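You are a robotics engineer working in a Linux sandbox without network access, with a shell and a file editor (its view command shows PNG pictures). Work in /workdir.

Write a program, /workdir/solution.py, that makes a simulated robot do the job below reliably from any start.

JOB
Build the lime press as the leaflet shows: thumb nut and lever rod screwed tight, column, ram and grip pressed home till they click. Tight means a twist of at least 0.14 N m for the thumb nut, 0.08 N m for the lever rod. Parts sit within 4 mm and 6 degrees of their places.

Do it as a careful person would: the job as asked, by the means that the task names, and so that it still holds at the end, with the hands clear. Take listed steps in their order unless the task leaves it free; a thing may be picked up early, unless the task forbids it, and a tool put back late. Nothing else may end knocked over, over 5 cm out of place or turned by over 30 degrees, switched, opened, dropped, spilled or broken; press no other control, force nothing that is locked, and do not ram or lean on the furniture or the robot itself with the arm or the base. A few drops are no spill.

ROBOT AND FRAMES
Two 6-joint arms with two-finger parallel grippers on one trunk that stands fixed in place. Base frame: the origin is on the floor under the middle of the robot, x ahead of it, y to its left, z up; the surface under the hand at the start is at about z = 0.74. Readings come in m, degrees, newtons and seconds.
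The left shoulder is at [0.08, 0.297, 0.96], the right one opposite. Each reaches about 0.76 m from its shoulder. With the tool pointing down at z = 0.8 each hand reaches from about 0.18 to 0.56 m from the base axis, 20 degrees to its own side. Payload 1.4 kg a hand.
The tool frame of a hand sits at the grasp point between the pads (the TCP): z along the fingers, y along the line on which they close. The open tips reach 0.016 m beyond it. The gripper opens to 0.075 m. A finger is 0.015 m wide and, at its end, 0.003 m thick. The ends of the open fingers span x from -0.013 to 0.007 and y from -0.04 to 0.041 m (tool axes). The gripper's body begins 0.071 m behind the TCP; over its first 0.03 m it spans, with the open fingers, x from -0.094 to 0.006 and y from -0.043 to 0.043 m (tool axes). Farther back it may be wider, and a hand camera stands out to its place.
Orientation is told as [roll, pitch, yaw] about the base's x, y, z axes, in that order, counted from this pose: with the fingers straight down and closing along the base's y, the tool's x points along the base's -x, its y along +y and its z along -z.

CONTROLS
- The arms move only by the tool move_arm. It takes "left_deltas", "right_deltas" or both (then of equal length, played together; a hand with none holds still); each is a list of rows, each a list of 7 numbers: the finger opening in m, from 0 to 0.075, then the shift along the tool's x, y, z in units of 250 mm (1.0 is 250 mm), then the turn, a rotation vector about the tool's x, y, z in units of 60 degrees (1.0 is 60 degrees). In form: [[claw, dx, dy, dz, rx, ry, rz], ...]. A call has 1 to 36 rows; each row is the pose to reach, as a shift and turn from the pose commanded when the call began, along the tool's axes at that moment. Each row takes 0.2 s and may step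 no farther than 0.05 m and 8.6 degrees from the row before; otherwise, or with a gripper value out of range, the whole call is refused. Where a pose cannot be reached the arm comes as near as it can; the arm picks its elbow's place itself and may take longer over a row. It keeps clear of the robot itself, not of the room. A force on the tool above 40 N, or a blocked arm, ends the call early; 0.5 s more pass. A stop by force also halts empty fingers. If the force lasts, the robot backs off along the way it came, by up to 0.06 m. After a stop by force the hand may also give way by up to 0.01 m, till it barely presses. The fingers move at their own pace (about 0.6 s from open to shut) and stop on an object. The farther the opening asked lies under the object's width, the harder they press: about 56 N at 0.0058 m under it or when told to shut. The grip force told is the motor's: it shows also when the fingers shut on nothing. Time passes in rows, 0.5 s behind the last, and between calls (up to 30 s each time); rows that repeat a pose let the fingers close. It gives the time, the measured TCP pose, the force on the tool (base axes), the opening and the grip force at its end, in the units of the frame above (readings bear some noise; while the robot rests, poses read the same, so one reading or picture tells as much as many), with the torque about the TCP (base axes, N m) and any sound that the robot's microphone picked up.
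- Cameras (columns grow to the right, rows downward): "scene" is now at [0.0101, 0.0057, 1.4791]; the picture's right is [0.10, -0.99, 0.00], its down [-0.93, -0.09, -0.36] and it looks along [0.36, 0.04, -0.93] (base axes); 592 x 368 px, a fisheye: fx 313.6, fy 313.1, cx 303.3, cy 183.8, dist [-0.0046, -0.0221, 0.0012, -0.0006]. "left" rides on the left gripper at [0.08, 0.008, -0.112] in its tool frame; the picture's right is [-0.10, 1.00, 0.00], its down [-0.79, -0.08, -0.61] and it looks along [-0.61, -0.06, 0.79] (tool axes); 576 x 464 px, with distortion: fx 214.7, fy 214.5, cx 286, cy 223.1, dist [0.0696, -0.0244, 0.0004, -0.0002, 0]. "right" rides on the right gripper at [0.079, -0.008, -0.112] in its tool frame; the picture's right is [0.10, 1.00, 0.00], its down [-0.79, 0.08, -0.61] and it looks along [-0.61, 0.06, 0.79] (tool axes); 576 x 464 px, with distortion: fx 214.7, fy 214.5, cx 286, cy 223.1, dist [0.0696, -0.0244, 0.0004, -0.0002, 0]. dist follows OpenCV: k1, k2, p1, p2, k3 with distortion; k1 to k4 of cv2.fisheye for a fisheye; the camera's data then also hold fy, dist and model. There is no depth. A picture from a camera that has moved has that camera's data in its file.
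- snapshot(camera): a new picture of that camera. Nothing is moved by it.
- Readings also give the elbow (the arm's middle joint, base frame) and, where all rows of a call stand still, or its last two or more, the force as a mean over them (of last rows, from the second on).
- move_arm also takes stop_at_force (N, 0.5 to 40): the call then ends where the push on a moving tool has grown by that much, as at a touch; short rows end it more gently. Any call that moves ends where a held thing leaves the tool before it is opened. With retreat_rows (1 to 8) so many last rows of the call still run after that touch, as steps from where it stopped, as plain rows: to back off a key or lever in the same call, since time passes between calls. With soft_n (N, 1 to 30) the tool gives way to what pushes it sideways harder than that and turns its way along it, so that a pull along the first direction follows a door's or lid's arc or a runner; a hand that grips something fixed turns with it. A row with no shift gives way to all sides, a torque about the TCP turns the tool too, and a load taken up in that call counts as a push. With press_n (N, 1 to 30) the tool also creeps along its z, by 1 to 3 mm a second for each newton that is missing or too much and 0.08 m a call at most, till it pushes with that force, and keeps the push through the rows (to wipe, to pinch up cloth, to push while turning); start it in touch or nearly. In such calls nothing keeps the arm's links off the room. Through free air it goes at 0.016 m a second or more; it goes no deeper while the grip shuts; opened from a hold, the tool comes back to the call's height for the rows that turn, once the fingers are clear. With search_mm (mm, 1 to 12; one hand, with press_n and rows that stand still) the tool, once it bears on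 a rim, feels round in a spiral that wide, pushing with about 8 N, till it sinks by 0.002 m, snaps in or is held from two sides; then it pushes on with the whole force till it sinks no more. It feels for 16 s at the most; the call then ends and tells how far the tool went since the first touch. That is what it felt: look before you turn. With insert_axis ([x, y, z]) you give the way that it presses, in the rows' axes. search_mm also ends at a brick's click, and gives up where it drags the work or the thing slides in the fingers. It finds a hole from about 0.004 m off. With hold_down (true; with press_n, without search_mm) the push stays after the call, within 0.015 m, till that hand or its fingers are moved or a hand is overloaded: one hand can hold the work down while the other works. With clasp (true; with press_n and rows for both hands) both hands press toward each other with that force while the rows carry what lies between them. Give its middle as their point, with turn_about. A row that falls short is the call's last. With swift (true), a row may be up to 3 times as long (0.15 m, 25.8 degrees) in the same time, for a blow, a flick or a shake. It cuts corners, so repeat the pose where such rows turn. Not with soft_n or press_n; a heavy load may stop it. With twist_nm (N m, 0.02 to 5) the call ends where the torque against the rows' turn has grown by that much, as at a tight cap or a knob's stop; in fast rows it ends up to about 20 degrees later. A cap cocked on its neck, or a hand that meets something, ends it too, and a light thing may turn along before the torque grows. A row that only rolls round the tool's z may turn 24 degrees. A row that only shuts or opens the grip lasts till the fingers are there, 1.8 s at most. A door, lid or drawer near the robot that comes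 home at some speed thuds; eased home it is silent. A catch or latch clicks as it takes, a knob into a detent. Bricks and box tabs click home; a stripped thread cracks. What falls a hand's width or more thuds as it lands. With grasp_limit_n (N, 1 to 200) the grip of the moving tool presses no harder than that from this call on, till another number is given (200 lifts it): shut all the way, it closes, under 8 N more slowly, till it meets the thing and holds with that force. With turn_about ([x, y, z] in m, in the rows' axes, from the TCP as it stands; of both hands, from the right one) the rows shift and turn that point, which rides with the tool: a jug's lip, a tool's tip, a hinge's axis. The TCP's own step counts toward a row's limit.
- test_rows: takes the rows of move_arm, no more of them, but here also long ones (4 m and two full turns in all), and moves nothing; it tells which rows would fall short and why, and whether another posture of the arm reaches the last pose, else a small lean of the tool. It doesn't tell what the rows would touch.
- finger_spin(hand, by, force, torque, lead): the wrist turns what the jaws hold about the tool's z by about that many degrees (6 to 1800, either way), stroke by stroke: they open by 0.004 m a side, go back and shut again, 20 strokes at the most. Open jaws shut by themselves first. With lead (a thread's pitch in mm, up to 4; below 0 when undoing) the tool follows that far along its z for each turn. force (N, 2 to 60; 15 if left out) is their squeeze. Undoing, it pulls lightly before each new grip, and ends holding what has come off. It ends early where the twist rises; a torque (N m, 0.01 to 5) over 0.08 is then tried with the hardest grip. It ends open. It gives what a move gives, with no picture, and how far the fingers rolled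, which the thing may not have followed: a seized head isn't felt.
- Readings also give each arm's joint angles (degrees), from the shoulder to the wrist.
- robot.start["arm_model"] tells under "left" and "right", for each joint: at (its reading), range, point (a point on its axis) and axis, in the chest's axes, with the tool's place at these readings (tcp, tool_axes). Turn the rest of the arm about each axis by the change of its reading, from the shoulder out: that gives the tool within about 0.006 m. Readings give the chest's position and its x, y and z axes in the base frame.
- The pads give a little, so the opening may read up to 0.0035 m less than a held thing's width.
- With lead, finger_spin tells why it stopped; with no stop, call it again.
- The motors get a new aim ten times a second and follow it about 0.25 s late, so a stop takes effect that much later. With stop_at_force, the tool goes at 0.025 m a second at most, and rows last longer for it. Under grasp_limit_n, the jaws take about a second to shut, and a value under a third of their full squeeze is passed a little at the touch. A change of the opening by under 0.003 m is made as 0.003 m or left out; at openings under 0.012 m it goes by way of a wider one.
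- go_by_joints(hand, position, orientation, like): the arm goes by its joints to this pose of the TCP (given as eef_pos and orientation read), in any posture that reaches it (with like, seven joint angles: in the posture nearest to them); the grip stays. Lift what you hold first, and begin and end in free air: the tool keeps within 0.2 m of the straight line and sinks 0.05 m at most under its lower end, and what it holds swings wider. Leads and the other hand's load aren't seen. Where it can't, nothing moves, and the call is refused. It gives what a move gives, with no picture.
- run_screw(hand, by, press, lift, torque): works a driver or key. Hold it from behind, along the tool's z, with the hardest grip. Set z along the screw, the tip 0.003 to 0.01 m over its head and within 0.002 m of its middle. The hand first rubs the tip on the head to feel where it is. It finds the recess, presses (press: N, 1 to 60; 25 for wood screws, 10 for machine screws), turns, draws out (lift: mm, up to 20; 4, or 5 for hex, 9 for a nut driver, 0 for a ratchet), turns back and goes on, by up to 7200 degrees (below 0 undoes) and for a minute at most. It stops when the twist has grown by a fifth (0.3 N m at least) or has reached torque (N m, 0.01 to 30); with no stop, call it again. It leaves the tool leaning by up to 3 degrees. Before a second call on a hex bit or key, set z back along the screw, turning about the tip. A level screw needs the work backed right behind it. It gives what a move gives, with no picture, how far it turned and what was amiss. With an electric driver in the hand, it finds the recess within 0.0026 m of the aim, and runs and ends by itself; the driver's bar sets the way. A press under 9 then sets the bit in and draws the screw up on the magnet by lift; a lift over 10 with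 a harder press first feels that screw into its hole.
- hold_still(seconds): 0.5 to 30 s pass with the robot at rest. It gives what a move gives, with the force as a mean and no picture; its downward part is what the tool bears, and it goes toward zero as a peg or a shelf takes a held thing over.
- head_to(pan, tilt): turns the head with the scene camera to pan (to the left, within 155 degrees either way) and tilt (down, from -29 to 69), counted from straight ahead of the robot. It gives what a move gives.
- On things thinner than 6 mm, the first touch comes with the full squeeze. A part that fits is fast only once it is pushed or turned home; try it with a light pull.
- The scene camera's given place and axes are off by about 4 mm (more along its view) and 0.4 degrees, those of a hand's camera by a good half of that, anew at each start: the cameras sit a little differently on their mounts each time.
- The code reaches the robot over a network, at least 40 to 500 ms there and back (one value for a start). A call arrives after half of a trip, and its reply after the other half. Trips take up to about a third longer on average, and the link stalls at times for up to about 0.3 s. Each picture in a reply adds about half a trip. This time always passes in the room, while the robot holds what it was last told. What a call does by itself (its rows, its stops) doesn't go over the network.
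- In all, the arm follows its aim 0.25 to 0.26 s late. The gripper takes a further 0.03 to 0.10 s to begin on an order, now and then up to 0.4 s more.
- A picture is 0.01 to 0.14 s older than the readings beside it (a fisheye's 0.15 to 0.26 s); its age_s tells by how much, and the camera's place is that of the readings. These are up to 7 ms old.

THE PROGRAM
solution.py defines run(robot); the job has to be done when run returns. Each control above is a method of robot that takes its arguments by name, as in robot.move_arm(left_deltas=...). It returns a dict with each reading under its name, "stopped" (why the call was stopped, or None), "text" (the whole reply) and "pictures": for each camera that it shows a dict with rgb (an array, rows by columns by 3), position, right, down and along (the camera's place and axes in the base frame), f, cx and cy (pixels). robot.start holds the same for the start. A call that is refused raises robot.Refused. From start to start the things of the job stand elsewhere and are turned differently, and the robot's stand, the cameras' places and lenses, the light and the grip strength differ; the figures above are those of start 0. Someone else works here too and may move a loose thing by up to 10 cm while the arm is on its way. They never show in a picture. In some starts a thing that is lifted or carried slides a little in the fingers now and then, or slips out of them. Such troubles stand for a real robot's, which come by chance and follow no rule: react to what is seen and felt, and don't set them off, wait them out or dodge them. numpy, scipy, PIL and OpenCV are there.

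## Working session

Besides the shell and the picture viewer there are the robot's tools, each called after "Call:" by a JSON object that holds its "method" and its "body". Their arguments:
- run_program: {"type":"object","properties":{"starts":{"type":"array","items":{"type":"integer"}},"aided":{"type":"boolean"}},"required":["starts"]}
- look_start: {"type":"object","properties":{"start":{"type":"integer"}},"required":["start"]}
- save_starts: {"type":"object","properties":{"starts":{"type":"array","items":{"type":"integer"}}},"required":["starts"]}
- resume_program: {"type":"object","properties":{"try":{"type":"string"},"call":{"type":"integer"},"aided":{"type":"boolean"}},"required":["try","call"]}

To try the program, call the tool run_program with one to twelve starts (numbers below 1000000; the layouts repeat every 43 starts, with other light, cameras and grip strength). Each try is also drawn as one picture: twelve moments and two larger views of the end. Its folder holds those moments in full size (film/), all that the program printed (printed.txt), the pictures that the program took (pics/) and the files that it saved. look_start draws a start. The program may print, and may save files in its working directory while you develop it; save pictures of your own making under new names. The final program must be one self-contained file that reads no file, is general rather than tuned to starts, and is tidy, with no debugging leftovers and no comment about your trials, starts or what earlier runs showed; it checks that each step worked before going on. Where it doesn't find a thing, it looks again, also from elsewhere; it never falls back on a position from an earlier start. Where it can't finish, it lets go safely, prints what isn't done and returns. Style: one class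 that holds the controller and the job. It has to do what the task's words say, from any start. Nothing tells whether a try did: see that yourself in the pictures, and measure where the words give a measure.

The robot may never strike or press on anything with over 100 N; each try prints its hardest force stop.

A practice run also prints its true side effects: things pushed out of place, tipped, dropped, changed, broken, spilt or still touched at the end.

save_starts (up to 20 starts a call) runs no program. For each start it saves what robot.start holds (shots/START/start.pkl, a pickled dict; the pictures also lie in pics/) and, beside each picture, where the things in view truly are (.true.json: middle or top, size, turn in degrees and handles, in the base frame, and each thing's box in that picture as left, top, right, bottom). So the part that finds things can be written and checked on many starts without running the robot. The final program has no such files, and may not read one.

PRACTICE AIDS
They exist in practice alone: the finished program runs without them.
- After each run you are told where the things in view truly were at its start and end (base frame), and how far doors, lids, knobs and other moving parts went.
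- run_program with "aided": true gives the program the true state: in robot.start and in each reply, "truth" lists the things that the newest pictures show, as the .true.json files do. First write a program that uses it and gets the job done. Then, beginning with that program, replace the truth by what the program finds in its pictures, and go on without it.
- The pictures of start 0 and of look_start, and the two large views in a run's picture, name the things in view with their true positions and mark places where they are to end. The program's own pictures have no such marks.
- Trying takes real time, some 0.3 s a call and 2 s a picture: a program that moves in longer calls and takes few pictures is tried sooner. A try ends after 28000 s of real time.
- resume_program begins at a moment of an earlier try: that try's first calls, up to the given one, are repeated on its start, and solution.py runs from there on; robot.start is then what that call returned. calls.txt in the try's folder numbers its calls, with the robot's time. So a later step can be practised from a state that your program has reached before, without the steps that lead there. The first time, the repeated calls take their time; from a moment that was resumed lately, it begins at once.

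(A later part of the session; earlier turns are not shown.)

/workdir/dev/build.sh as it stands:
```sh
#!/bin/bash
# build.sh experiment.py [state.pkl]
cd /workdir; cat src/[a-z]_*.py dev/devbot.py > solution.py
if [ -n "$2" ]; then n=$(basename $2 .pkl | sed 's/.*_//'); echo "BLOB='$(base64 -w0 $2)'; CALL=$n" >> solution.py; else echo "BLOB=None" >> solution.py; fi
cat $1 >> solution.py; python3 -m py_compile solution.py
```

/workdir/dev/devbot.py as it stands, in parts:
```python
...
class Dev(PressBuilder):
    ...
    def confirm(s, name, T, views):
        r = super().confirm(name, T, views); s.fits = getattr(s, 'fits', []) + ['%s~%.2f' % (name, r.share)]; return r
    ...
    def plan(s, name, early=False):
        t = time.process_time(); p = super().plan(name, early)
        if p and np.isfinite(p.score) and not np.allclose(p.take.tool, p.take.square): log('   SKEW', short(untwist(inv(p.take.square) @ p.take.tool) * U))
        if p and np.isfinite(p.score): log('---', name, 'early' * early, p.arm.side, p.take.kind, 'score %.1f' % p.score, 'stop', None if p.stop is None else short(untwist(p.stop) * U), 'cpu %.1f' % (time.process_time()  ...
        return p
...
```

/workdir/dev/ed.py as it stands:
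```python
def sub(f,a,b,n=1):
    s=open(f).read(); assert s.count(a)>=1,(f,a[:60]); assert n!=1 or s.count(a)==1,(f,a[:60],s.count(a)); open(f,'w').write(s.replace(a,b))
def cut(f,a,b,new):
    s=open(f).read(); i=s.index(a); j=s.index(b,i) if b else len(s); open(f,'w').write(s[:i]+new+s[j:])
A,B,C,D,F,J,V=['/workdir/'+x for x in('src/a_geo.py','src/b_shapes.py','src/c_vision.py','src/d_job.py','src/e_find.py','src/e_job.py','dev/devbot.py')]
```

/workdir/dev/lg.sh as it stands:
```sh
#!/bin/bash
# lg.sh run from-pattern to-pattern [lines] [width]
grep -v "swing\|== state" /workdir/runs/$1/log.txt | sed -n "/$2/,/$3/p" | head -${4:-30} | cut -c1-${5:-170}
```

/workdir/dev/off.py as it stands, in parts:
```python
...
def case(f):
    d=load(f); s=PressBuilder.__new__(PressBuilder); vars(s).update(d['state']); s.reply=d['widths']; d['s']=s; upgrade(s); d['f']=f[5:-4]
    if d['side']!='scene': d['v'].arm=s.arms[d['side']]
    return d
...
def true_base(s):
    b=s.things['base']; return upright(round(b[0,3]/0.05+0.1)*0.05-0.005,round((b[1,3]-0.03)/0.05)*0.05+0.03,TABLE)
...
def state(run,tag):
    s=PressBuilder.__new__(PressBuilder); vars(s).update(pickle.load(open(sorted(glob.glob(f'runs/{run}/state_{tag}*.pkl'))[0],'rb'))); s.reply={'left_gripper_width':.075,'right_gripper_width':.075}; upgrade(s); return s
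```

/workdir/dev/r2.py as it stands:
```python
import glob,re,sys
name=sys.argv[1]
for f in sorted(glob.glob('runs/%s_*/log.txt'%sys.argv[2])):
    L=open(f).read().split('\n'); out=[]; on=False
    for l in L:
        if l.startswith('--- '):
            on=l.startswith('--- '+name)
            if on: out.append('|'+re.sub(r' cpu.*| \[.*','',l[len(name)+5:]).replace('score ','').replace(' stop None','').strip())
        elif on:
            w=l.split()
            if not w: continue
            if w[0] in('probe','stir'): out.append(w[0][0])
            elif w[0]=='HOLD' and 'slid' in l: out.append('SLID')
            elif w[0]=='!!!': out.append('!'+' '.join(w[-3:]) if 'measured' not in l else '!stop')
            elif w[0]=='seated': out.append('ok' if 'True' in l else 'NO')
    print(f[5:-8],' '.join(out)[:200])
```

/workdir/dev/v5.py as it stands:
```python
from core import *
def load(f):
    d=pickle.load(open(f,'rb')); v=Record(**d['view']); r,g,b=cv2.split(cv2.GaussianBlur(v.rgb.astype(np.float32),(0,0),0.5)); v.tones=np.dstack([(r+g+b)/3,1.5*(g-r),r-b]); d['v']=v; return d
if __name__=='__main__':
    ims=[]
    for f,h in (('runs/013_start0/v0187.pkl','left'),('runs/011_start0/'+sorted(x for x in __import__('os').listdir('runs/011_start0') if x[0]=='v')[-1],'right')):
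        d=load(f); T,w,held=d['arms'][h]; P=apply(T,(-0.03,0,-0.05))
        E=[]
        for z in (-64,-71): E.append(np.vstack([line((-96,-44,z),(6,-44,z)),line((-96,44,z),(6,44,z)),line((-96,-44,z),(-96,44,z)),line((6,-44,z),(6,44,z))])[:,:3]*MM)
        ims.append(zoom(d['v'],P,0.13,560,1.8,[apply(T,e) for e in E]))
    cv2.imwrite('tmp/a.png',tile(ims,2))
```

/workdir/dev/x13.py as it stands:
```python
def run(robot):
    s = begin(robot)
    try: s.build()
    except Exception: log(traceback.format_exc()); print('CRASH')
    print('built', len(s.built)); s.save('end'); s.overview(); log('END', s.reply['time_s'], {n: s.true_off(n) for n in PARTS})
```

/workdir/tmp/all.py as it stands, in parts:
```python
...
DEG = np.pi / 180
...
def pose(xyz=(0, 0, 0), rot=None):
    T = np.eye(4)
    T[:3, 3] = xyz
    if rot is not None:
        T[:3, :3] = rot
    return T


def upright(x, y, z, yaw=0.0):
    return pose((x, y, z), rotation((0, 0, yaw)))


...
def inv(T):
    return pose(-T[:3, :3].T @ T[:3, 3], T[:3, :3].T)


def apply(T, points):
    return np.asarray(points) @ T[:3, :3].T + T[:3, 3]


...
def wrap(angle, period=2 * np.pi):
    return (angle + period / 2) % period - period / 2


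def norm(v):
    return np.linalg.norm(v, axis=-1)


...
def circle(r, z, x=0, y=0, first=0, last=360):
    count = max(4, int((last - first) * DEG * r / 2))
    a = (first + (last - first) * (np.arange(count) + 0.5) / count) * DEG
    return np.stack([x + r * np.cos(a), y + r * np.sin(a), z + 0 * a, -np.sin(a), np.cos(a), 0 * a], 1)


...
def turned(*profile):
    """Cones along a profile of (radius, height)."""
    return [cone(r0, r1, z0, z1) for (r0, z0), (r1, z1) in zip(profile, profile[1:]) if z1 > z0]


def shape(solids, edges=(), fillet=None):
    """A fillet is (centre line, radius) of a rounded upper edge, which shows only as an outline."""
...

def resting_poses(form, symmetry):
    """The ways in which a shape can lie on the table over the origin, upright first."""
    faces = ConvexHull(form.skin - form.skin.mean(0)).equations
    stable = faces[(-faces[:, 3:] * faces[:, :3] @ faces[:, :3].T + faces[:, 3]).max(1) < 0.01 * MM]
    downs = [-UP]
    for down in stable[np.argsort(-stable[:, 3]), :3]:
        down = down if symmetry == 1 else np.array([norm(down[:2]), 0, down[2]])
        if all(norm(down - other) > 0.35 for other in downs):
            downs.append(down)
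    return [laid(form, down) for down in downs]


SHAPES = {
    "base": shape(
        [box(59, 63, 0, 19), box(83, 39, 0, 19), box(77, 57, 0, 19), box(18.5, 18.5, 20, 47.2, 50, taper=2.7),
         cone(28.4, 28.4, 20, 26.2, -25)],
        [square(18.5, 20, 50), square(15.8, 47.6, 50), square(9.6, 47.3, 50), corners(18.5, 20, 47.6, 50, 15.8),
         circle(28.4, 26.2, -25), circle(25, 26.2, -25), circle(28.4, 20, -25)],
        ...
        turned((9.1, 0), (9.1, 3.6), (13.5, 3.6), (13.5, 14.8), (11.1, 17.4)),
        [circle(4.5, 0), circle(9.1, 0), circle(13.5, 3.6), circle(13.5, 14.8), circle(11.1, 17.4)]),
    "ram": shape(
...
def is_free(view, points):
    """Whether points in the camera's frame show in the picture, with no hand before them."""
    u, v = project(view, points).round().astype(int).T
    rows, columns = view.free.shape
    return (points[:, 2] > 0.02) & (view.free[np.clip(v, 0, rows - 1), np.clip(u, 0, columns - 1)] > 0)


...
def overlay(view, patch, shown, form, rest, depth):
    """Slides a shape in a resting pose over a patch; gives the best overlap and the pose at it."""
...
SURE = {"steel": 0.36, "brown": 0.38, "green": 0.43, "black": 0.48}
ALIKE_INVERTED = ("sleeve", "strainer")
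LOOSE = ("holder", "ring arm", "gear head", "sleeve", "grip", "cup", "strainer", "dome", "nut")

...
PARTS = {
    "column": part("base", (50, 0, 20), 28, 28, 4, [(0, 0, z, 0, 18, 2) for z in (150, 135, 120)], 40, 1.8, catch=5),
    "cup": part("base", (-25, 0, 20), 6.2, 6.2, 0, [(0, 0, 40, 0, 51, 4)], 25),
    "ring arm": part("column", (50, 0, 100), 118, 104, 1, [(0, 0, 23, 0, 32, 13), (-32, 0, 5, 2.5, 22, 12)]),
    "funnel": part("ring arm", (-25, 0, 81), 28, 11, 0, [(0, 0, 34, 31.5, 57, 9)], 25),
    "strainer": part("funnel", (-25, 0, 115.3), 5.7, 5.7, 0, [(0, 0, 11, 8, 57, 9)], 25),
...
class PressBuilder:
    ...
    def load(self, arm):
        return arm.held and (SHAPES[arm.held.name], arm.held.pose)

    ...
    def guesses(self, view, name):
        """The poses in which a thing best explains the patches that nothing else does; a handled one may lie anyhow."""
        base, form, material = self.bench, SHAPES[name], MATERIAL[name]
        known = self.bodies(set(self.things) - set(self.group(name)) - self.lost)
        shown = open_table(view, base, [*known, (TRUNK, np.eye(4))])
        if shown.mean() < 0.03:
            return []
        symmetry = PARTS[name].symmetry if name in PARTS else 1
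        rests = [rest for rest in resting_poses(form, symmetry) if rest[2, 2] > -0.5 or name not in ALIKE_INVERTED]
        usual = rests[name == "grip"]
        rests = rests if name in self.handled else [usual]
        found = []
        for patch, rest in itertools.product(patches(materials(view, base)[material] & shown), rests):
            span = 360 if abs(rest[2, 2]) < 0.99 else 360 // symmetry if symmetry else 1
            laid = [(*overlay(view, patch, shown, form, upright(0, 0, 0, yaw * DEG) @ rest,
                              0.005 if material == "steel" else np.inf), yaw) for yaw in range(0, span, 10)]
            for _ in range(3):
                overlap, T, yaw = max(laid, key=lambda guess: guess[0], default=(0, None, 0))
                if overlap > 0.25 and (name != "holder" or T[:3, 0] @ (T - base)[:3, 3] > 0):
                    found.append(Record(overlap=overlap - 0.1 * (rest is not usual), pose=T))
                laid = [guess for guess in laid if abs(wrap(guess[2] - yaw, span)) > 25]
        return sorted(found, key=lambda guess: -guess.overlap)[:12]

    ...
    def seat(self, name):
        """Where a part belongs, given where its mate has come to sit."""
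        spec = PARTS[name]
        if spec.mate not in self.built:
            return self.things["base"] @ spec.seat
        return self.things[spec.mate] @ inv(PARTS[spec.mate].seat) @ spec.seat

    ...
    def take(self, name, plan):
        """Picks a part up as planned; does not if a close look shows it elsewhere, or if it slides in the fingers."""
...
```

```bash
cd /workdir; export OMP_NUM_THREADS=1 OPENBLAS_NUM_THREADS=1; cat > dev/r10.py <<'E'
from off import *
base=SHAPES['nut']; S=turned((9.1, 0), (9.1, 3.6), (13.5, 3.6), (13.5, 14.8), (11.1, 17.4))
common=[circle(9.1, 0), circle(13.5, 3.6), circle(13.5, 14.8), circle(11.1, 17.4)]
forms=[shape(S,common+[circle(r,0)]*k) for r,k in((4.5,1),(4.5,4),(4.8,4),(4.8,8))]
rests=resting_poses(base,0); rows=[]
for run in sorted(glob.glob('runs/029_*')):
    c=0
    for f in sorted(glob.glob(run+'/v*.pkl')):
        d=pickle.load(open(f,'rb')); t=d['truth'].get('nut')
        if d['side']=='scene' or not t or t['centre'][2]>.76 or norm(d['view']['pose'][:3,3]-t['centre'])>0.3 or c>(5 if t['tilt'] else 1): continue
        d=case(f); s=d['s']
        if not is_free(d['v'],apply(inv(d['v'].pose),[t['centre']]))[0]: continue
        p=apply(s.things['base']@inv(true_base(s)),t['centre']); c+=1
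        r=[s.confirm('nut',pose((*p[:2],0))@rests[0],[d['v']]).share]
        for SHAPES['nut'] in forms: r.append(s.confirm('nut',pose((*p[:2],0))@rests[1],[d['v']]).share)
        rows.append((t['tilt'],*r))
rows=np.array(rows); print(rows[rows[:,0]>90]); u=rows[rows[:,0]<9]; print(len(u),np.percentile(u[:,2:]-u[:,1:2],[50,90,100],axis=0))
E
python3 dev/r10.py
```

```text
[[180.     0.33   0.31   0.37   0.36   0.4 ]
 [180.     0.4    0.38   0.42   0.44   0.44]]
22 [[-0.12 -0.18 -0.19 -0.19]
 [-0.09 -0.14 -0.14 -0.13]
 [-0.09 -0.11 -0.13 -0.1 ]]
```

```bash
cd /workdir/dev; export OMP_NUM_THREADS=1 OPENBLAS_NUM_THREADS=1; cat > e_tmp.py <<'E'
from ed import *
sub(D,'ALIKE_INVERTED = ("sleeve", "strainer")\n','''# Odds for a part to lie upside down: some look alike both ways, and the nut then shows few of its edges.
UPTURNED = {"sleeve": -1, "strainer": -1, "nut": 0.25}
''')
sub(F,'[rest for rest in resting_poses(form, symmetry) if rest[2, 2] > -0.5 or name not in ALIKE_INVERTED]','resting_poses(form, symmetry)')
cut(F,'            laid = [(*overlay','        return sorted(found','''            odds = UPTURNED.get(name, 0) * (rest[2, 2] < -0.5) - 0.1 * (rest is not usual)
            trials = [(*overlay(view, patch, shown, form, upright(0, 0, 0, yaw * DEG) @ rest,
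                                0.005 if material == "steel" else np.inf), yaw) for yaw in range(0, span, 10)]
            for _ in range(3):
                overlap, T, yaw = max(trials, key=lambda trial: trial[0], default=(0, None, 0))
                if overlap + odds > 0.25 and (name != "holder" or T[:3, 0] @ (T - base)[:3, 3] > 0):
                    found.append(Record(overlap=overlap + odds, pose=T))
                trials = [trial for trial in trials if abs(wrap(trial[2] - yaw, span)) > 25]
''')
sub(F,'"""The poses in which a thing best explains the patches that nothing else does; a handled one may lie anyhow."""','"""The poses in which a thing best explains the patches that nothing else does; if handled, toppled ones too."""')
sub(B,'circle(4.5, 0), circle(9.1','circle(4.8, 0), circle(9.1')
E
python3 e_tmp.py; cd ..; awk 'length>120{print FILENAME": "FNR}' src/*.py; cat > dev/r11.py <<'E'
from mc import *
for run in sys.argv[1:]:
    s=state(run,'survey'); s.clutter=s.clutter[:1]; out=[]
    for n in PARTS:
        if n not in s.racked:
            b=s.plan(n,True)
            if b: s.things[n]=b.rest; out.append('early:'+n)
    for n in PARTS:
        b=s.plan(n); out.append('--'+n if not np.isfinite(b.score) else '%s%s%d%s%.0f'%(b.arm.side[0],'abcdef'[b.take.kind[0]],b.take.kind[1],'/' if b.stop is None else '*',b.score))
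        s.things[n]=s.seat(n); s.built[n]=PARTS[n].seat; s.racked.pop(n,0)
    print(run[9:],' '.join(out),flush=True)
E
(python3 dev/r11.py 029_start{10,15,19,48} > tmp/m1 2>&1 & python3 dev/r11.py 029_start{56,59,6,60} > tmp/m2 2>&1; wait); cat tmp/m1 tmp/m2; dev/build.sh dev/x13.py
```

```text
10 ra25/6 ra-22/4 rb45/5 ra25/5 la25/5 ra25/6 ra35/5 lb25*4 ra35/5 ra35/5 ra25/5 ra255*3
15 rc35/5 la35/6 rb45/5 ra25/5 la25/5 ra45/5 ra45/5 lb45/3 ra45/4 ra35/5 ra35/5 ra270*3
19 ra35/6 la35/6 la25*3 ra25/5 ra35/5 ra25/6 ra45/4 ra45/5 ra45/4 ra35/5 ra35/5 rb55/4
48 ra35/6 ra35/6 la25*3 ra25/5 la25/5 ra25/6 la45/5 lb25*4 ra35/5 ra35/5 ra35/5 ra300/3
56 ra25/6 la35/6 la45/4 ra25/5 la-30/2 ra25/6 ra35/5 la-22*3 ra25/5 ra35/5 ra25/5 ra120*3
59 ra25/6 la-22/4 lb35/3 ra25/5 la-22/3 ra25/6 ra35/5 lb-12*4 la-22*3 ra35/5 ra25/5 rb55/4
6 lc35/5 la-22/4 lb35/3 la35/4 la25/5 la25/6 la25/5 lb25/6 la25/5 ra45/5 la45/4 ra90/3
60 ra35/6 ra35/6 rb45/4 ra25/5 ra25/5 ra25/5 la135*-0 lb35/4 ra35/5 ra35/5 ra35/5 ra90/4
```

Call:
{"method": "run_program", "body": {"starts": [18,7,45,51,19,60,44,46,52,57,54,47], "aided": true}}

```text
start 18: the program ran to its end; ended at 1494 s after 692 calls; force stops 0; side effects: none; picture: runs/030_start18/film.png
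truly, at the start (base frame, m): juice cup middle [0.349, 0.257, 0.767], turned 80.0 degrees; ring arm middle [0.22, 0.262, 0.757], turned 23.0 degrees; funnel middle [0.51, -0.189, 0.784], turned -92.0 degrees; strainer cone middle [0.445, 0.241, 0.752], turned -93.0 degrees; pressing dome middle [0.284, -0.256, 0.76], turned -106.0 degrees; spacer sleeve middle [0.379, -0.121, 0.759], turned 85.0 degrees; gear head middle [0.277, 0.434, 0.756], turned 69.0 degrees; square column middle [0.512, -0.123, 0.853], turned -92.0 degrees; thumb nut middle [0.217, -0.17, 0.749], turned -9.0 degrees; ram middle [0.508, -0.243, 0.797], turned -92.0 degrees; lever rod middle [0.507, -0.283, 0.803], turned -92.0 degrees; lever grip middle [0.314, -0.087, 0.752], turned 66.0 degrees; press base middle [0.395, 0.08, 0.764], turned -90.0 degrees; parts holder middle [0.51, -0.195, 0.767], turned -92.0 degrees
truly, at the end (base frame, m): juice cup middle [0.37, 0.08, 0.787], turned 19.0 degrees; ring arm middle [0.399, 0.08, 0.856], turned -90.0 degrees; funnel middle [0.371, 0.079, 0.841], turned -163.0 degrees; strainer cone middle [0.371, 0.079, 0.867], turned -139.0 degrees; pressing dome middle [0.371, 0.08, 0.878], turned -31.0 degrees; gear head middle [0.409, 0.069, 0.927], turned -90.0 degrees; thumb nut middle [0.445, 0.08, 0.953], turned -40.0 degrees; ram middle [0.37, 0.08, 0.929], turned 0.0 degrees; lever rod middle [0.404, 0.053, 0.973], turned -14.0 degrees; lever grip middle [0.403, 0.053, 1.007], turned 100.0 degrees; crank middle [0.449, 0.668, 0.762], turned -82.0 degrees; bearing block middle [0.45, 0.775, 0.752], turned -84.0 degrees; steel comb middle [0.549, 0.653, 0.781], turned -90.0 degrees
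Trouble: the dome is not where it was
built 12

start 7: the program ran to its end; ended at 1002 s after 397 calls; force stops 0; side effects: none; picture: runs/030_start7/film.png
truly, at the start (base frame, m): juice cup middle [0.338, 0.085, 0.767], turned -39.0 degrees; ring arm middle [0.508, 0.291, 0.757], turned 1.0 degrees; funnel middle [0.542, -0.162, 0.784], turned -98.0 degrees; strainer cone middle [0.599, 0.32, 0.752], turned -156.0 degrees; pressing dome middle [0.717, -0.228, 0.76], turned 36.0 degrees; spacer sleeve middle [0.316, 0.435, 0.759], turned -144.0 degrees; gear head middle [0.356, 0.306, 0.756], turned -113.0 degrees; square column middle [0.551, -0.096, 0.853], turned -98.0 degrees; thumb nut middle [0.433, 0.214, 0.749], turned -164.0 degrees; ram middle [0.534, -0.215, 0.797], turned -98.0 degrees; lever rod middle [0.529, -0.255, 0.803], turned -98.0 degrees; lever grip middle [0.356, -0.139, 0.752], turned 163.0 degrees; press base middle [0.495, 0.08, 0.764], turned -90.0 degrees; parts holder middle [0.541, -0.168, 0.767], turned -98.0 degrees
truly, at the end (base frame, m): juice cup middle [0.469, 0.079, 0.787], turned -128.0 degrees; ring arm middle [0.499, 0.079, 0.856], turned -89.0 degrees; funnel middle [0.47, 0.079, 0.841], turned -152.0 degrees; strainer cone middle [0.47, 0.08, 0.867], turned -140.0 degrees; pressing dome middle [0.47, 0.081, 0.878], turned 36.0 degrees; gear head middle [0.507, 0.068, 0.944], turned -89.0 degrees; square column middle [0.545, 0.08, 0.859], turned -89.0 degrees; thumb nut middle [0.433, 0.214, 0.749], turned -164.0 degrees; ram middle [0.534, -0.215, 0.797], turned -97.0 degrees; lever rod middle [0.529, -0.255, 0.803], turned -97.0 degrees; lever grip middle [0.356, -0.139, 0.752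], turned 163.0 degrees
Trouble: the left arm cannot reach that far
Trouble: the left arm cannot reach that far
Trouble: the left arm cannot reach that far
Trouble: the left arm cannot reach that far
Trouble: the left arm cannot reach that far
Trouble: the left arm cannot reach that far
Trouble: the left arm cannot reach that far
Giving up, because the left arm cannot reach that far. Not fitted: gear head, nut, ram, rod, grip
built 7

start 45: the program ran to its end; ended at 1494 s after 658 calls; force stops 0; side effects: none; picture: runs/030_start45/film.png
truly, at the start (base frame, m): juice cup middle [0.301, -0.065, 0.767], turned -22.0 degrees; ring arm middle [0.298, 0.159, 0.757], turned -167.0 degrees; funnel middle [0.509, -0.318, 0.784], turned -94.0 degrees; strainer cone middle [0.299, 0.035, 0.752], turned -71.0 degrees; pressing dome middle [0.388, -0.305, 0.76], turned 80.0 degrees; spacer sleeve middle [0.35, 0.298, 0.759], turned 86.0 degrees; gear head middle [0.473, 0.148, 0.756], turned -164.0 degrees; square column middle [0.514, -0.252, 0.853], turned -94.0 degrees; thumb nut middle [0.302, -0.141, 0.749], turned -48.0 degrees; ram middle [0.505, -0.372, 0.797], turned -94.0 degrees; lever rod middle [0.502, -0.412, 0.803], turned -94.0 degrees; lever grip middle [0.281, -0.416, 0.752], turned -137.0 degrees; press base middle [0.445, -0.07, 0.764], turned -90.0 degrees; parts holder middle [0.509, -0.324, 0.767], turned -94.0 degrees
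truly, at the end (base frame, m): juice cup middle [0.419, -0.07, 0.787], turned 112.0 degrees; ring arm middle [0.449, -0.071, 0.856], turned -89.0 degrees; funnel middle [0.421, -0.071, 0.841], turned -29.0 degrees; strainer cone middle [0.421, -0.071, 0.867], turned -117.0 degrees; pressing dome middle [0.421, -0.071, 0.878], turned 34.0 degrees; spacer sleeve middle [0.495, -0.07, 0.893], turned 1.0 degrees; gear head middle [0.459, -0.081, 0.927], turned -89.0 degrees; square column middle [0.495, -0.07, 0.859], turned -89.0 degrees; thumb nut middle [0.495, -0.07, 0.953], turned -115.0 degrees; ram middle [0.42, -0.071, 0.929], turned 2.0 degrees; lever rod middle [0.454, -0.097, 0.972], turned -44.0 degrees; lever grip middle [0.453, -0.098, 1.006], turned -136.0 degrees; crank middle [0.499, 0.518, 0.762], turned -82.0 degrees; bearing block middle [0.5, 0.625, 0.752], turned -84.0 degrees; bearing block middle [0.5, 0.68, 0.752], turned -96.0 degrees
Trouble: the nut is not where it was
built 12

start 51: the program ran to its end; ended at 1565 s after 792 calls; force stops 0; side effects: none; picture: runs/030_start51/film.png
truly, at the start (base frame, m): juice cup middle [0.324, 0.086, 0.767], turned 10.0 degrees; ring arm middle [0.671, 0.323, 0.757], turned -27.0 degrees; funnel middle [0.563, -0.131, 0.784], turned -111.0 degrees; strainer cone middle [0.485, 0.419, 0.752], turned 43.0 degrees; pressing dome middle [0.43, -0.231, 0.76], turned 24.0 degrees; spacer sleeve middle [0.643, 0.099, 0.759], turned -35.0 degrees; gear head middle [0.437, 0.255, 0.756], turned 12.0 degrees; square column middle [0.587, -0.069, 0.853], turned -111.0 degrees; thumb nut middle [0.338, 0.19, 0.749], turned -135.0 degrees; ram middle [0.544, -0.181, 0.797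], turned -111.0 degrees; lever rod middle [0.53, -0.219, 0.803], turned -111.0 degrees; lever grip middle [0.315, -0.129, 0.752], turned 19.0 degrees; press base middle [0.495, 0.08, 0.764], turned -90.0 degrees; parts holder middle [0.561, -0.136, 0.767], turned -111.0 degrees
truly, at the end (base frame, m): juice cup middle [0.469, 0.08, 0.787], turned 71.0 degrees; ring arm middle [0.499, 0.08, 0.856], turned -90.0 degrees; funnel middle [0.47, 0.08, 0.841], turned -134.0 degrees; strainer cone middle [0.47, 0.08, 0.867], turned 46.0 degrees; pressing dome middle [0.471, 0.081, 0.878], turned 14.0 degrees; gear head middle [0.509, 0.069, 0.927], turned -90.0 degrees; thumb nut middle [0.545, 0.08, 0.953], turned 165.0 degrees; ram middle [0.47, 0.08, 0.929], turned -149.0 degrees; lever rod middle [0.504, 0.053, 0.972], turned -106.0 degrees; lever grip middle [0.503, 0.053, 1.006], turned 98.0 degrees
Trouble: the ring arm is not where it was
built 12

start 19: the program ran to its end; ended at 1446 s after 707 calls; force stops 0; side effects: none; picture: runs/030_start19/film.png
truly, at the start (base frame, m): juice cup middle [0.625, 0.082, 0.767], turned -177.0 degrees; ring arm middle [0.407, 0.255, 0.757], turned -30.0 degrees; funnel middle [0.581, -0.34, 0.784], turned -74.0 degrees; strainer cone middle [0.461, 0.131, 0.752], turned -5.0 degrees; pressing dome middle [0.362, -0.204, 0.76], turned -174.0 degrees; spacer sleeve middle [0.518, 0.044, 0.759], turned -157.0 degrees; gear head middle [0.334, 0.086, 0.756], turned -95.0 degrees; square column middle [0.564, -0.276, 0.853], turned -74.0 degrees; thumb nut middle [0.396, -0.382, 0.749], turned 157.0 degrees; ram middle [0.596, -0.392, 0.797], turned -74.0 degrees; lever rod middle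 [0.607, -0.43, 0.803], turned -74.0 degrees; lever grip middle [0.303, -0.098, 0.752], turned 100.0 degrees; press base middle [0.495, -0.07, 0.764], turned -90.0 degrees; parts holder middle [0.583, -0.346, 0.767], turned -74.0 degrees
truly, at the end (base frame, m): juice cup middle [0.469, -0.07, 0.787], turned -162.0 degrees; ring arm middle [0.499, -0.071, 0.856], turned -89.0 degrees; funnel middle [0.471, -0.071, 0.841], turned -43.0 degrees; strainer cone middle [0.471, -0.07, 0.867], turned -71.0 degrees; pressing dome middle [0.471, -0.071, 0.878], turned 161.0 degrees; gear head middle [0.509, -0.081, 0.927], turned -89.0 degrees; square column middle [0.545, -0.07, 0.859], turned -89.0 degrees; thumb nut middle [0.545, -0.07, 0.953], turned -117.0 degrees; ram middle [0.47, -0.071, 0.929], turned -13.0 degrees; lever rod middle [0.504, -0.097, 0.973], turned -29.0 degrees; lever grip middle [0.503, -0.097, 1.007], turned -165.0 degrees
Trouble: the right arm fell short: stopped in row 7 (right hand): the held thing left the tool; the commanded pose is now the measured one
built 12

start 60: the program ran to its end; ended at 1555 s after 683 calls; force stops 0; side effects: none; picture: runs/030_start60/film.png
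truly, at the start (base frame, m): juice cup middle [0.265, 0.018, 0.767], turned 76.0 degrees; ring arm middle [0.302, 0.205, 0.757], turned 45.0 degrees; funnel middle [0.496, -0.257, 0.784], turned -90.0 degrees; strainer cone middle [0.272, -0.146, 0.752], turned 86.0 degrees; pressing dome middle [0.258, -0.319, 0.76], turned 135.0 degrees; spacer sleeve middle [0.582, -0.013, 0.759], turned -98.0 degrees; gear head middle [0.463, 0.182, 0.756], turned 163.0 degrees; square column middle [0.496, -0.191, 0.853], turned -90.0 degrees; thumb nut middle [0.346, -0.177, 0.749], turned -18.0 degrees; ram middle [0.497, -0.311, 0.797], turned -90.0 degrees; lever rod middle [0.497, -0.351, 0.803], turned -90.0 degrees; lever grip middle [0.395, -0.31, 0.752], turned 48.0 degrees; press base middle [0.445, -0.02, 0.764], turned -90.0 degrees; parts holder middle [0.496, -0.263, 0.767], turned -90.0 degrees
truly, at the end (base frame, m): juice cup middle [0.419, -0.02, 0.787], turned 1.0 degrees; ring arm middle [0.449, -0.019, 0.856], turned -90.0 degrees; funnel middle [0.421, -0.019, 0.841], turned -28.0 degrees; strainer cone middle [0.421, -0.019, 0.867], turned 12.0 degrees; pressing dome middle [0.421, -0.019, 0.878], turned 139.0 degrees; spacer sleeve middle [0.495, -0.02, 0.893], turned 180.0 degrees; gear head middle [0.459, -0.03, 0.927], turned -90.0 degrees; thumb nut middle [0.495, -0.02, 0.953], turned 21.0 degrees; ram middle [0.42, -0.019, 0.929], turned 16.0 degrees; lever rod middle [0.453, -0.047, 0.972], turned 0.0 degrees; lever grip middle [0.452, -0.048, 1.006], turned 126.0 degrees; crank middle [0.499, 0.568, 0.762], turned -82.0 degrees; bearing block middle [0.5, 0.675, 0.752], turned -84.0 degrees; bearing block middle [0.5, 0.73, 0.752],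 turned -96.0 degrees
Trouble: the gear head does not sit in its place
built 12

start 44: the program ran to its end; ended at 1425 s after 695 calls; force stops 0; side effects: none; picture: runs/030_start44/film.png
truly, at the start (base frame, m): juice cup middle [0.234, 0.205, 0.767], turned 20.0 degrees; ring arm middle [0.493, 0.327, 0.757], turned 16.0 degrees; funnel middle [0.412, -0.144, 0.784], turned -109.0 degrees; strainer cone middle [0.266, 0.351, 0.752], turned -40.0 degrees; pressing dome middle [0.295, -0.154, 0.76], turned -21.0 degrees; spacer sleeve middle [0.278, 0.434, 0.759], turned 136.0 degrees; gear head middle [0.374, 0.406, 0.756], turned -19.0 degrees; square column middle [0.433, -0.082, 0.853], turned -109.0 degrees; thumb nut middle [0.53, -0.039, 0.749], turned -128.0 degrees; ram middle [0.395, -0.196, 0.797], turned -109.0 degrees; lever rod middle [0.382, -0.234, 0.803], turned -109.0 degrees; lever grip middle [0.22, -0.035, 0.752], turned 33.0 degrees; parts holder middle [0.41, -0.15, 0.767], turned -109.0 degrees; press base middle [0.395, 0.13, 0.764], turned -90.0 degrees; crank middle [0.449, 0.718, 0.762], turned -82.0 degrees; steel comb middle [0.549, 0.703, 0.781], turned -90.0 degrees
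truly, at the end (base frame, m): juice cup middle [0.369, 0.13, 0.787], turned -72.0 degrees; ring arm middle [0.399, 0.13, 0.856], turned -90.0 degrees; funnel middle [0.371, 0.129, 0.841], turned -137.0 degrees; strainer cone middle [0.371, 0.129, 0.867], turned -118.0 degrees; pressing dome middle [0.372, 0.13, 0.878], turned 116.0 degrees; gear head middle [0.409, 0.119, 0.927], turned -90.0 degrees; square column middle [0.445, 0.13, 0.859], turned -90.0 degrees; thumb nut middle [0.445, 0.13, 0.953], turned -112.0 degrees; ram middle [0.37, 0.13, 0.929], turned -30.0 degrees; lever rod middle [0.403, 0.104, 0.973], turned -45.0 degrees; lever grip middle [0.402, 0.103, 1.007], turned -177.0 degrees; crank middle [0.449, 0.718, 0.762], turned -82.0 degrees
Trouble: the left arm fell short: it touched something
Trouble: the left arm cannot reach that far
Trouble: the left arm cannot reach that far
Trouble: the left arm cannot reach that far
built 12

start 46: the program ran to its end; ended at 1493 s after 712 calls; force stops 0; side effects: none; picture: runs/030_start46/film.png
truly, at the start (base frame, m): juice cup middle [0.227, 0.092, 0.767], turned -64.0 degrees; ring arm middle [0.306, 0.488, 0.757], turned -160.0 degrees; funnel middle [0.461, -0.063, 0.784], turned -102.0 degrees; strainer cone middle [0.255, 0.321, 0.752], turned -150.0 degrees; pressing dome middle [0.316, -0.069, 0.76], turned 171.0 degrees; spacer sleeve middle [0.207, 0.233, 0.759], turned 63.0 degrees; gear head middle [0.494, 0.36, 0.756], turned 35.0 degrees; square column middle [0.474, 0.002, 0.853], turned -102.0 degrees; thumb nut middle [0.438, -0.217, 0.749], turned 24.0 degrees; ram middle [0.45, -0.116, 0.797], turned -102.0 degrees; lever rod middle [0.442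, -0.155, 0.803], turned -102.0 degrees; lever grip middle [0.252, -0.169, 0.752], turned 95.0 degrees; press base middle [0.395, 0.13, 0.764], turned -90.0 degrees; parts holder middle [0.46, -0.069, 0.767], turned -102.0 degrees
truly, at the end (base frame, m): juice cup middle [0.37, 0.13, 0.787], turned 145.0 degrees; ring arm middle [0.399, 0.13, 0.856], turned -90.0 degrees; funnel middle [0.37, 0.13, 0.841], turned -16.0 degrees; strainer cone middle [0.369, 0.13, 0.867], turned -90.0 degrees; pressing dome middle [0.371, 0.13, 0.878], turned 156.0 degrees; spacer sleeve middle [0.445, 0.13, 0.893], turned -180.0 degrees; gear head middle [0.409, 0.119, 0.927], turned -90.0 degrees; square column middle [0.445, 0.13, 0.859], turned -90.0 degrees; thumb nut middle [0.445, 0.13, 0.953], turned -37.0 degrees; ram middle [0.37, 0.13, 0.929], turned -30.0 degrees; lever rod middle [0.404, 0.104, 0.973], turned -45.0 degrees; lever grip middle [0.403, 0.104, 1.007], turned -179.0 degrees; crank middle [0.449, 0.718, 0.762], turned -82.0 degrees
built 12

start 52: the program ran to its end; ended at 1524 s after 681 calls; force stops 0; side effects: none; picture: runs/030_start52/film.png
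truly, at the start (base frame, m): juice cup middle [0.338, 0.305, 0.767], turned 97.0 degrees; ring arm middle [0.661, 0.398, 0.757], turned -176.0 degrees; funnel middle [0.593, -0.088, 0.784], turned -80.0 degrees; strainer cone middle [0.314, 0.178, 0.752], turned 149.0 degrees; pressing dome middle [0.372, 0.002, 0.76], turned -154.0 degrees; spacer sleeve middle [0.386, -0.073, 0.759], turned 10.0 degrees; gear head middle [0.485, 0.358, 0.756], turned -31.0 degrees; square column middle [0.581, -0.023, 0.853], turned -80.0 degrees; thumb nut middle [0.286, -0.054, 0.749], turned -93.0 degrees; ram middle [0.603, -0.141, 0.797], turned -80.0 degrees; lever rod middle [0.61, -0.181, 0.803], turned -80.0 degrees; lever grip middle [0.531, -0.12, 0.752], turned 129.0 degrees; press base middle [0.495, 0.13, 0.764], turned -90.0 degrees
truly, at the end (base frame, m): juice cup middle [0.47, 0.131, 0.787], turned 22.0 degrees; ring arm middle [0.499, 0.131, 0.856], turned -90.0 degrees; funnel middle [0.471, 0.131, 0.841], turned -15.0 degrees; strainer cone middle [0.47, 0.131, 0.867], turned 180.0 degrees; pressing dome middle [0.471, 0.131, 0.878], turned 131.0 degrees; gear head middle [0.509, 0.12, 0.927], turned -91.0 degrees; square column middle [0.545, 0.13, 0.859], turned -90.0 degrees; thumb nut middle [0.545, 0.13, 0.953], turned 41.0 degrees; ram middle [0.47, 0.131, 0.929], turned -17.0 degrees; lever rod middle [0.503, 0.104, 0.973], turned 15.0 degrees; lever grip middle [0.502, 0.104, 1.007], turned -172.0 degrees
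built 12

start 57: the program ran to its end; ended at 1402 s after 661 calls; force stops 0; side effects: none; picture: runs/030_start57/film.png
truly, at the start (base frame, m): juice cup middle [0.383, 0.011, 0.767], turned 85.0 degrees; ring arm middle [0.507, 0.434, 0.757], turned -97.0 degrees; funnel middle [0.553, -0.081, 0.784], turned -85.0 degrees; strainer cone middle [0.299, 0.281, 0.752], turned -165.0 degrees; pressing dome middle [0.377, -0.197, 0.76], turned 71.0 degrees; spacer sleeve middle [0.289, 0.21, 0.759], turned -76.0 degrees; gear head middle [0.435, 0.307, 0.756], turned -179.0 degrees; square column middle [0.547, -0.015, 0.853], turned -85.0 degrees; thumb nut middle [0.617, 0.243, 0.749], turned 106.0 degrees; ram middle [0.558, -0.135, 0.797], turned -85.0 degrees; lever rod middle [0.562, -0.174, 0.803], turned -85.0 degrees; lever grip middle [0.41, -0.116, 0.752], turned 11.0 degrees; press base middle [0.495, 0.13, 0.764], turned -90.0 degrees
truly, at the end (base frame, m): juice cup middle [0.469, 0.131, 0.787], turned 71.0 degrees; ring arm middle [0.499, 0.13, 0.856], turned -90.0 degrees; funnel middle [0.47, 0.13, 0.841], turned -75.0 degrees; strainer cone middle [0.47, 0.131, 0.867], turned 135.0 degrees; pressing dome middle [0.471, 0.13, 0.878], turned -153.0 degrees; gear head middle [0.509, 0.119, 0.927], turned -90.0 degrees; square column middle [0.545, 0.13, 0.859], turned -90.0 degrees; thumb nut middle [0.545, 0.13, 0.953], turned 92.0 degrees; ram middle [0.469, 0.13, 0.929], turned -16.0 degrees; lever rod middle [0.504, 0.104, 0.973], turned -75.0 degrees; lever grip middle [0.503, 0.103, 1.007], turned 159.0 degrees
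built 12

start 54: the program ran to its end; ended at 1588 s after 737 calls; force stops 0; side effects: none; picture: runs/030_start54/film.png
truly, at the start (base frame, m): juice cup middle [0.448, 0.171, 0.767], turned 78.0 degrees; ring arm middle [0.49, 0.267, 0.757], turned 78.0 degrees; funnel middle [0.465, -0.226, 0.784], turned -90.0 degrees; strainer cone middle [0.296, 0.275, 0.752], turned 82.0 degrees; pressing dome middle [0.613, -0.282, 0.76], turned 24.0 degrees; spacer sleeve middle [0.382, -0.131, 0.759], turned 166.0 degrees; gear head middle [0.38, 0.372, 0.756], turned 101.0 degrees; square column middle [0.465, -0.16, 0.853], turned -90.0 degrees; thumb nut middle [0.231, -0.093, 0.749], turned -150.0 degrees; ram middle [0.465, -0.28, 0.797], turned -90.0 degrees; lever rod middle [0.465, -0.32, 0.803], turned -90.0 degrees; lever grip middle [0.518, -0.075, 0.752], turned 179.0 degrees; parts holder middle [0.465, -0.232, 0.767], turned -90.0 degrees; crank middle [0.449, 0.618, 0.762], turned -82.0 degrees; press base middle [0.395, 0.03, 0.764], turned -90.0 degrees; steel comb middle [0.549, 0.603, 0.781], turned -90.0 degrees
truly, at the end (base frame, m): juice cup middle [0.369, 0.03, 0.787], turned 62.0 degrees; ring arm middle [0.399, 0.03, 0.856], turned -89.0 degrees; funnel middle [0.37, 0.03, 0.841], turned -29.0 degrees; strainer cone middle [0.37, 0.03, 0.867], turned 6.0 degrees; pressing dome middle [0.371, 0.029, 0.878], turned 68.0 degrees; spacer sleeve middle [0.445, 0.03, 0.893], turned -179.0 degrees; gear head middle [0.409, 0.019, 0.927], turned -89.0 degrees; square column middle [0.445, 0.03, 0.859], turned 1.0 degrees; thumb nut middle [0.445, 0.03, 0.953], turned -61.0 degrees; ram middle [0.37, 0.029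, 0.929], turned -13.0 degrees; lever rod middle [0.404, 0.003, 0.972], turned 31.0 degrees; lever grip middle [0.403, 0.002, 1.007], turned -112.0 degrees; crank middle [0.449, 0.618, 0.762], turned -82.0 degrees; bearing block middle [0.45, 0.725, 0.752], turned -84.0 degrees; bearing block middle [0.45, 0.78, 0.752], turned -96.0 degrees; steel comb middle [0.549, 0.603, 0.781], turned -90.0 degrees
Trouble: the ram does not slide down
Trouble: the ram does not slide down
built 12

start 47: the program ran to its end; ended at 1841 s after 809 calls; force stops 0; side effects: none; picture: runs/030_start47/film.png
truly, at the start (base frame, m): juice cup middle [0.516, 0.208, 0.767], turned -164.0 degrees; ring arm middle [0.519, 0.344, 0.757], turned 117.0 degrees; funnel middle [0.455, -0.13, 0.784], turned -93.0 degrees; strainer cone middle [0.277, 0.281, 0.752], turned 170.0 degrees; pressing dome middle [0.26, -0.028, 0.76], turned 32.0 degrees; spacer sleeve middle [0.299, 0.197, 0.759], turned -109.0 degrees; gear head middle [0.375, 0.343, 0.756], turned 0.0 degrees; square column middle [0.459, -0.064, 0.853], turned -93.0 degrees; thumb nut middle [0.373, -0.244, 0.749], turned -149.0 degrees; ram middle [0.452, -0.184, 0.797], turned -93.0 degrees; lever rod middle [0.45, -0.224, 0.803], turned -93.0 degrees; lever grip middle [0.365, -0.088, 0.752], turned -7.0 degrees; press base middle [0.395, 0.08, 0.764], turned -90.0 degrees; parts holder middle [0.455, -0.136, 0.767], turned -93.0 degrees; crank middle [0.449, 0.668, 0.762], turned -82.0 degrees; steel comb middle [0.549, 0.653, 0.781], turned -90.0 degrees
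truly, at the end (base frame, m): juice cup middle [0.37, 0.081, 0.787], turned 167.0 degrees; ring arm middle [0.399, 0.08, 0.856], turned -90.0 degrees; funnel middle [0.37, 0.08, 0.841], turned -30.0 degrees; strainer cone middle [0.37, 0.08, 0.867], turned 113.0 degrees; pressing dome middle [0.371, 0.081, 0.878], turned 17.0 degrees; spacer sleeve middle [0.445, 0.08, 0.893], turned 0.0 degrees; gear head middle [0.409, 0.069, 0.927], turned -90.0 degrees; thumb nut middle [0.445, 0.08, 0.953], turned -101.0 degrees; ram middle [0.37, 0.08, 0.929], turned -150.0 degrees; lever rod middle [0.404, 0.053, 0.972], turned -60.0 degrees; lever grip middle [0.403, 0.053, 1.006], turned 156.0 degrees; crank middle [0.449, 0.668, 0.762], turned -82.0 degrees; bearing block middle [0.45, 0.775, 0.752], turned -84.0 degrees
Trouble: the ring arm is not where it was
Trouble: the left arm fell short: stopped in row 17 (left hand): the held thing left the tool; the commanded pose is now the measured one
built 12
```

```bash
cd /workdir; cp -r src bak/src_030; dev/lg.sh 030_start7 "--- gear head" "END" 24 165; echo; dev/lg.sh 030_start44 "touched something" "seated" 22 165;  grep -B7 "!!! .*touched" runs/030_start44/log.txt | cut -c1-260
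```

```text
--- gear head  left (1, 35, 0) score 5.1 stop None cpu 0.1 t 851.0
   part 329 gear head error [0.2 2.4 -0.0] -> [0.5 2.3 -0.5] P66/191 ge60/337
   load 340  est [-2.5 0.0 61.4 0.1 1.1 0.1] true [-2.0 1.0 62.0] yaw 0 tilt 1 ba47/379 ba33/316 ge59/266 ge48/271 worth 0.50
   load 343  est [-3.5 0.6 44.2 1.3 1.8 -0.1] true [-3.0 1.0 45.0] yaw 0 tilt 2 ba44/369 ba35/313 ge57/266 ge41/271 worth 0.46
   probe 355 [0.4 -0.7 24.4 0.4 0.2 0.0] F [-4.4, 1.5, -1.9] w 0.0538
   stir 358 [-1.5 -1.1 13.0 0.2 0.1 0.1] F [1.0, -1.0, 2.2] w 0.0538
   HOLD 360 2 gear head slid [2.5 -0.4 -1.2 -1.1 -8.8 0.2] error [0.3 -0.8 -1.0] 9 ba43/322 ba35/291 ge58/277 ge50/257 worth 0.53
   load 360 touch est [0.8 -0.4 21.1 1.4 -8.9 0.8] true [-2.0 0.0 16.0] yaw 1 tilt 9 ba43/322 ba35/291 ge58/277 ge50/257 worth 0.53
   stir 363 [-0.3 -0.9 14.0 0.3 -0.1 0.3] F [3.0, -2.6, 2.6] w 0.0538
   HOLD 365 2 gear head slid [2.4 -0.1 -1.0 -0.7 -9.0 0.2] error [0.0 -1.0 -0.9] 9 ba43/400 ba36/291 ge60/287 ge48/241 worth 0.53
   load 365 touch est [0.6 -0.8 21.3 1.1 -9.1 0.7] true [-2.0 0.0 16.0] yaw 1 tilt 9 ba43/400 ba36/291 ge60/287 ge48/241 worth 0.53
   stir 368 [0.1 -2.0 14.6 0.0 -0.3 0.3] F [1.3, -1.2, 2.0] w 0.0538
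   HOLD 370 2 gear head slid [2.6 -0.2 -1.3 -0.4 -8.9 -0.0] error [-0.1 -1.1 -0.4] 9 ba45/460 ba36/289 ge55/293 ge51/217 worth 0.53
   load 370 touch est [0.5 -2.0 21.7 0.5 -9.2 0.7] true [-2.0 -1.0 16.0] yaw 1 tilt 9 ba45/460 ba36/289 ge55/293 ge51/217 worth 0.53
!!! trouble 370 the left arm cannot reach that far
   load 373 touch est [0.4 -2.2 21.7 0.6 -9.2 0.7] true [-2.0 -1.0 16.0] yaw 1 tilt 9 ba45/457 ba36/290 ge55/293 ge50/222 worth 0.52
!!! trouble 373 the left arm cannot reach that far
   load 376 touch est [0.5 -2.2 21.8 0.7 -9.2 0.7] true [-2.0 -1.0 16.0] yaw 1 tilt 9 ba46/457 ba36/290 ge55/291 ge50/222 worth 0.52
!!! trouble 376 the left arm cannot reach that far
   load 379 touch est [0.4 -2.3 21.8 0.7 -9.2 0.7] true [-2.0 -1.0 16.0] yaw 1 tilt 9 ba46/457 ba36/290 ge56/292 ge50/222 worth 0.53
!!! trouble 379 the left arm cannot reach that far
   load 382 touch est [0.4 -2.4 21.8 0.8 -9.2 0.6] true [-2.0 -1.0 16.0] yaw 1 tilt 9 ba47/458 ba37/291 ge55/291 ge50/220 worth 0.53
!!! trouble 382 the left arm cannot reach that far
   load 385 touch est [0.5 -2.2 21.9 0.7 -9.2 0.7] true [-2.0 -1.0 16.0] yaw 1 tilt 9 ba45/457 ba35/291 ge55/289 ge50/219 worth 0.52

!!! trouble 611 the left arm fell short: it touched something
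   >> 612 ['the left forearm leant on something, up to 5 N']
   >> 613 ['the left forearm leant on something, up to 5 N']
!!! trouble 613 the left arm cannot reach that far
   >> 614 ['the left forearm leant on something, up to 4 N']
   >> 615 ['the left forearm leant on something, up to 4 N']
!!! trouble 615 the left arm cannot reach that far
!!! trouble 616 the left arm cannot reach that far
   put down 632 grip
--- grip  left (0, 240, 0) score 2.7 stop [376.6 333.9 750.8 -68.0 68.0 70.1] cpu 7.6 t 1297.1
   part 634 grip error [1.5 -5.9 -0.5] -> [0.1 -1.8 -0.5] P0/0 gr83/77 P0/0 gr46/77
   put down 660 grip
--- grip  left (0, 65, 0) score 4.2 stop None cpu 0.6 t 1353.4
   part 663 grip error [-2.0 0.6 -0.4] -> [-1.8 -0.0 -0.5] P0/0 gr84/79 P0/0 gr53/85
   load 673  est [1.4 -2.4 74.3 -2.5 -4.6 0.1] true [0.0 -2.0 74.8] yaw -85 tilt 6 ba0/0 ba56/370 gr52/45 gr82/47 ro67/54 ro59/116 worth 0.68
   load 676  est [-0.0 -1.1 55.5 -1.0 -3.1 0.2] true [-2.0 -2.0 56.8] yaw -85 tilt 3 ba51/106 ba56/372 gr54/44 gr84/51 ro62/87 ro59/116 worth 0.70
   probe 680 [-1.5 0.9 36.8 0.2 -1.8 0.4] F [-1.4, 0.6, 0.4] w 0.0231
   press 3.5 681 [-2.7 1.8 28.7 1.1 -0.7 0.3] F [1.6, 0.5, 1.5] w 0.0235
   lowered 684 [-0.5 0.3 10.1 -0.1 -2.5 0.1] F [-1.9, 2.0, 8.4] w 0.0235
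   press 9 686 [-1.3 1.0 5.8 0.4 -2.1 -0.1] F [0.0, 0.4, 9.1] w 0.0235
   >> 687 ['heard: snap']
   press 14 687 [-3.8 2.8 -6.3 2.0 -0.6 -0.7] F [0.7, -1.4, 12.7] w 0.0235
   tight 590 -0.03 0.31
   seated rod True [1.5 -0.9 -1.4 -0.6 -2.0 0.0] true [-2.0 -0.0 -0.3] yaw 45 tilt 2 P44/262 ro55/113 P45/499 ro49/96 P44/260 ro55/112 P46/499 ro43/96
== state rod 594 t 1203.0
--- grip  left (0, 240, 0) score 2.7 stop [279.7 302.5 750.8 -68.0 68.0 70.1] cpu 9.1 t 1203.0
   part 598 grip error [0.3 -0.6 -0.4] -> [-0.5 -0.9 -0.5] P0/0 gr86/77 P0/0 gr53/77
   >> 610 ['the left forearm leant on something, up to 9 N']
   >> 611 ['the left forearm leant on something, up to 9 N']
!!! trouble 611 the left arm fell short: it touched something
```

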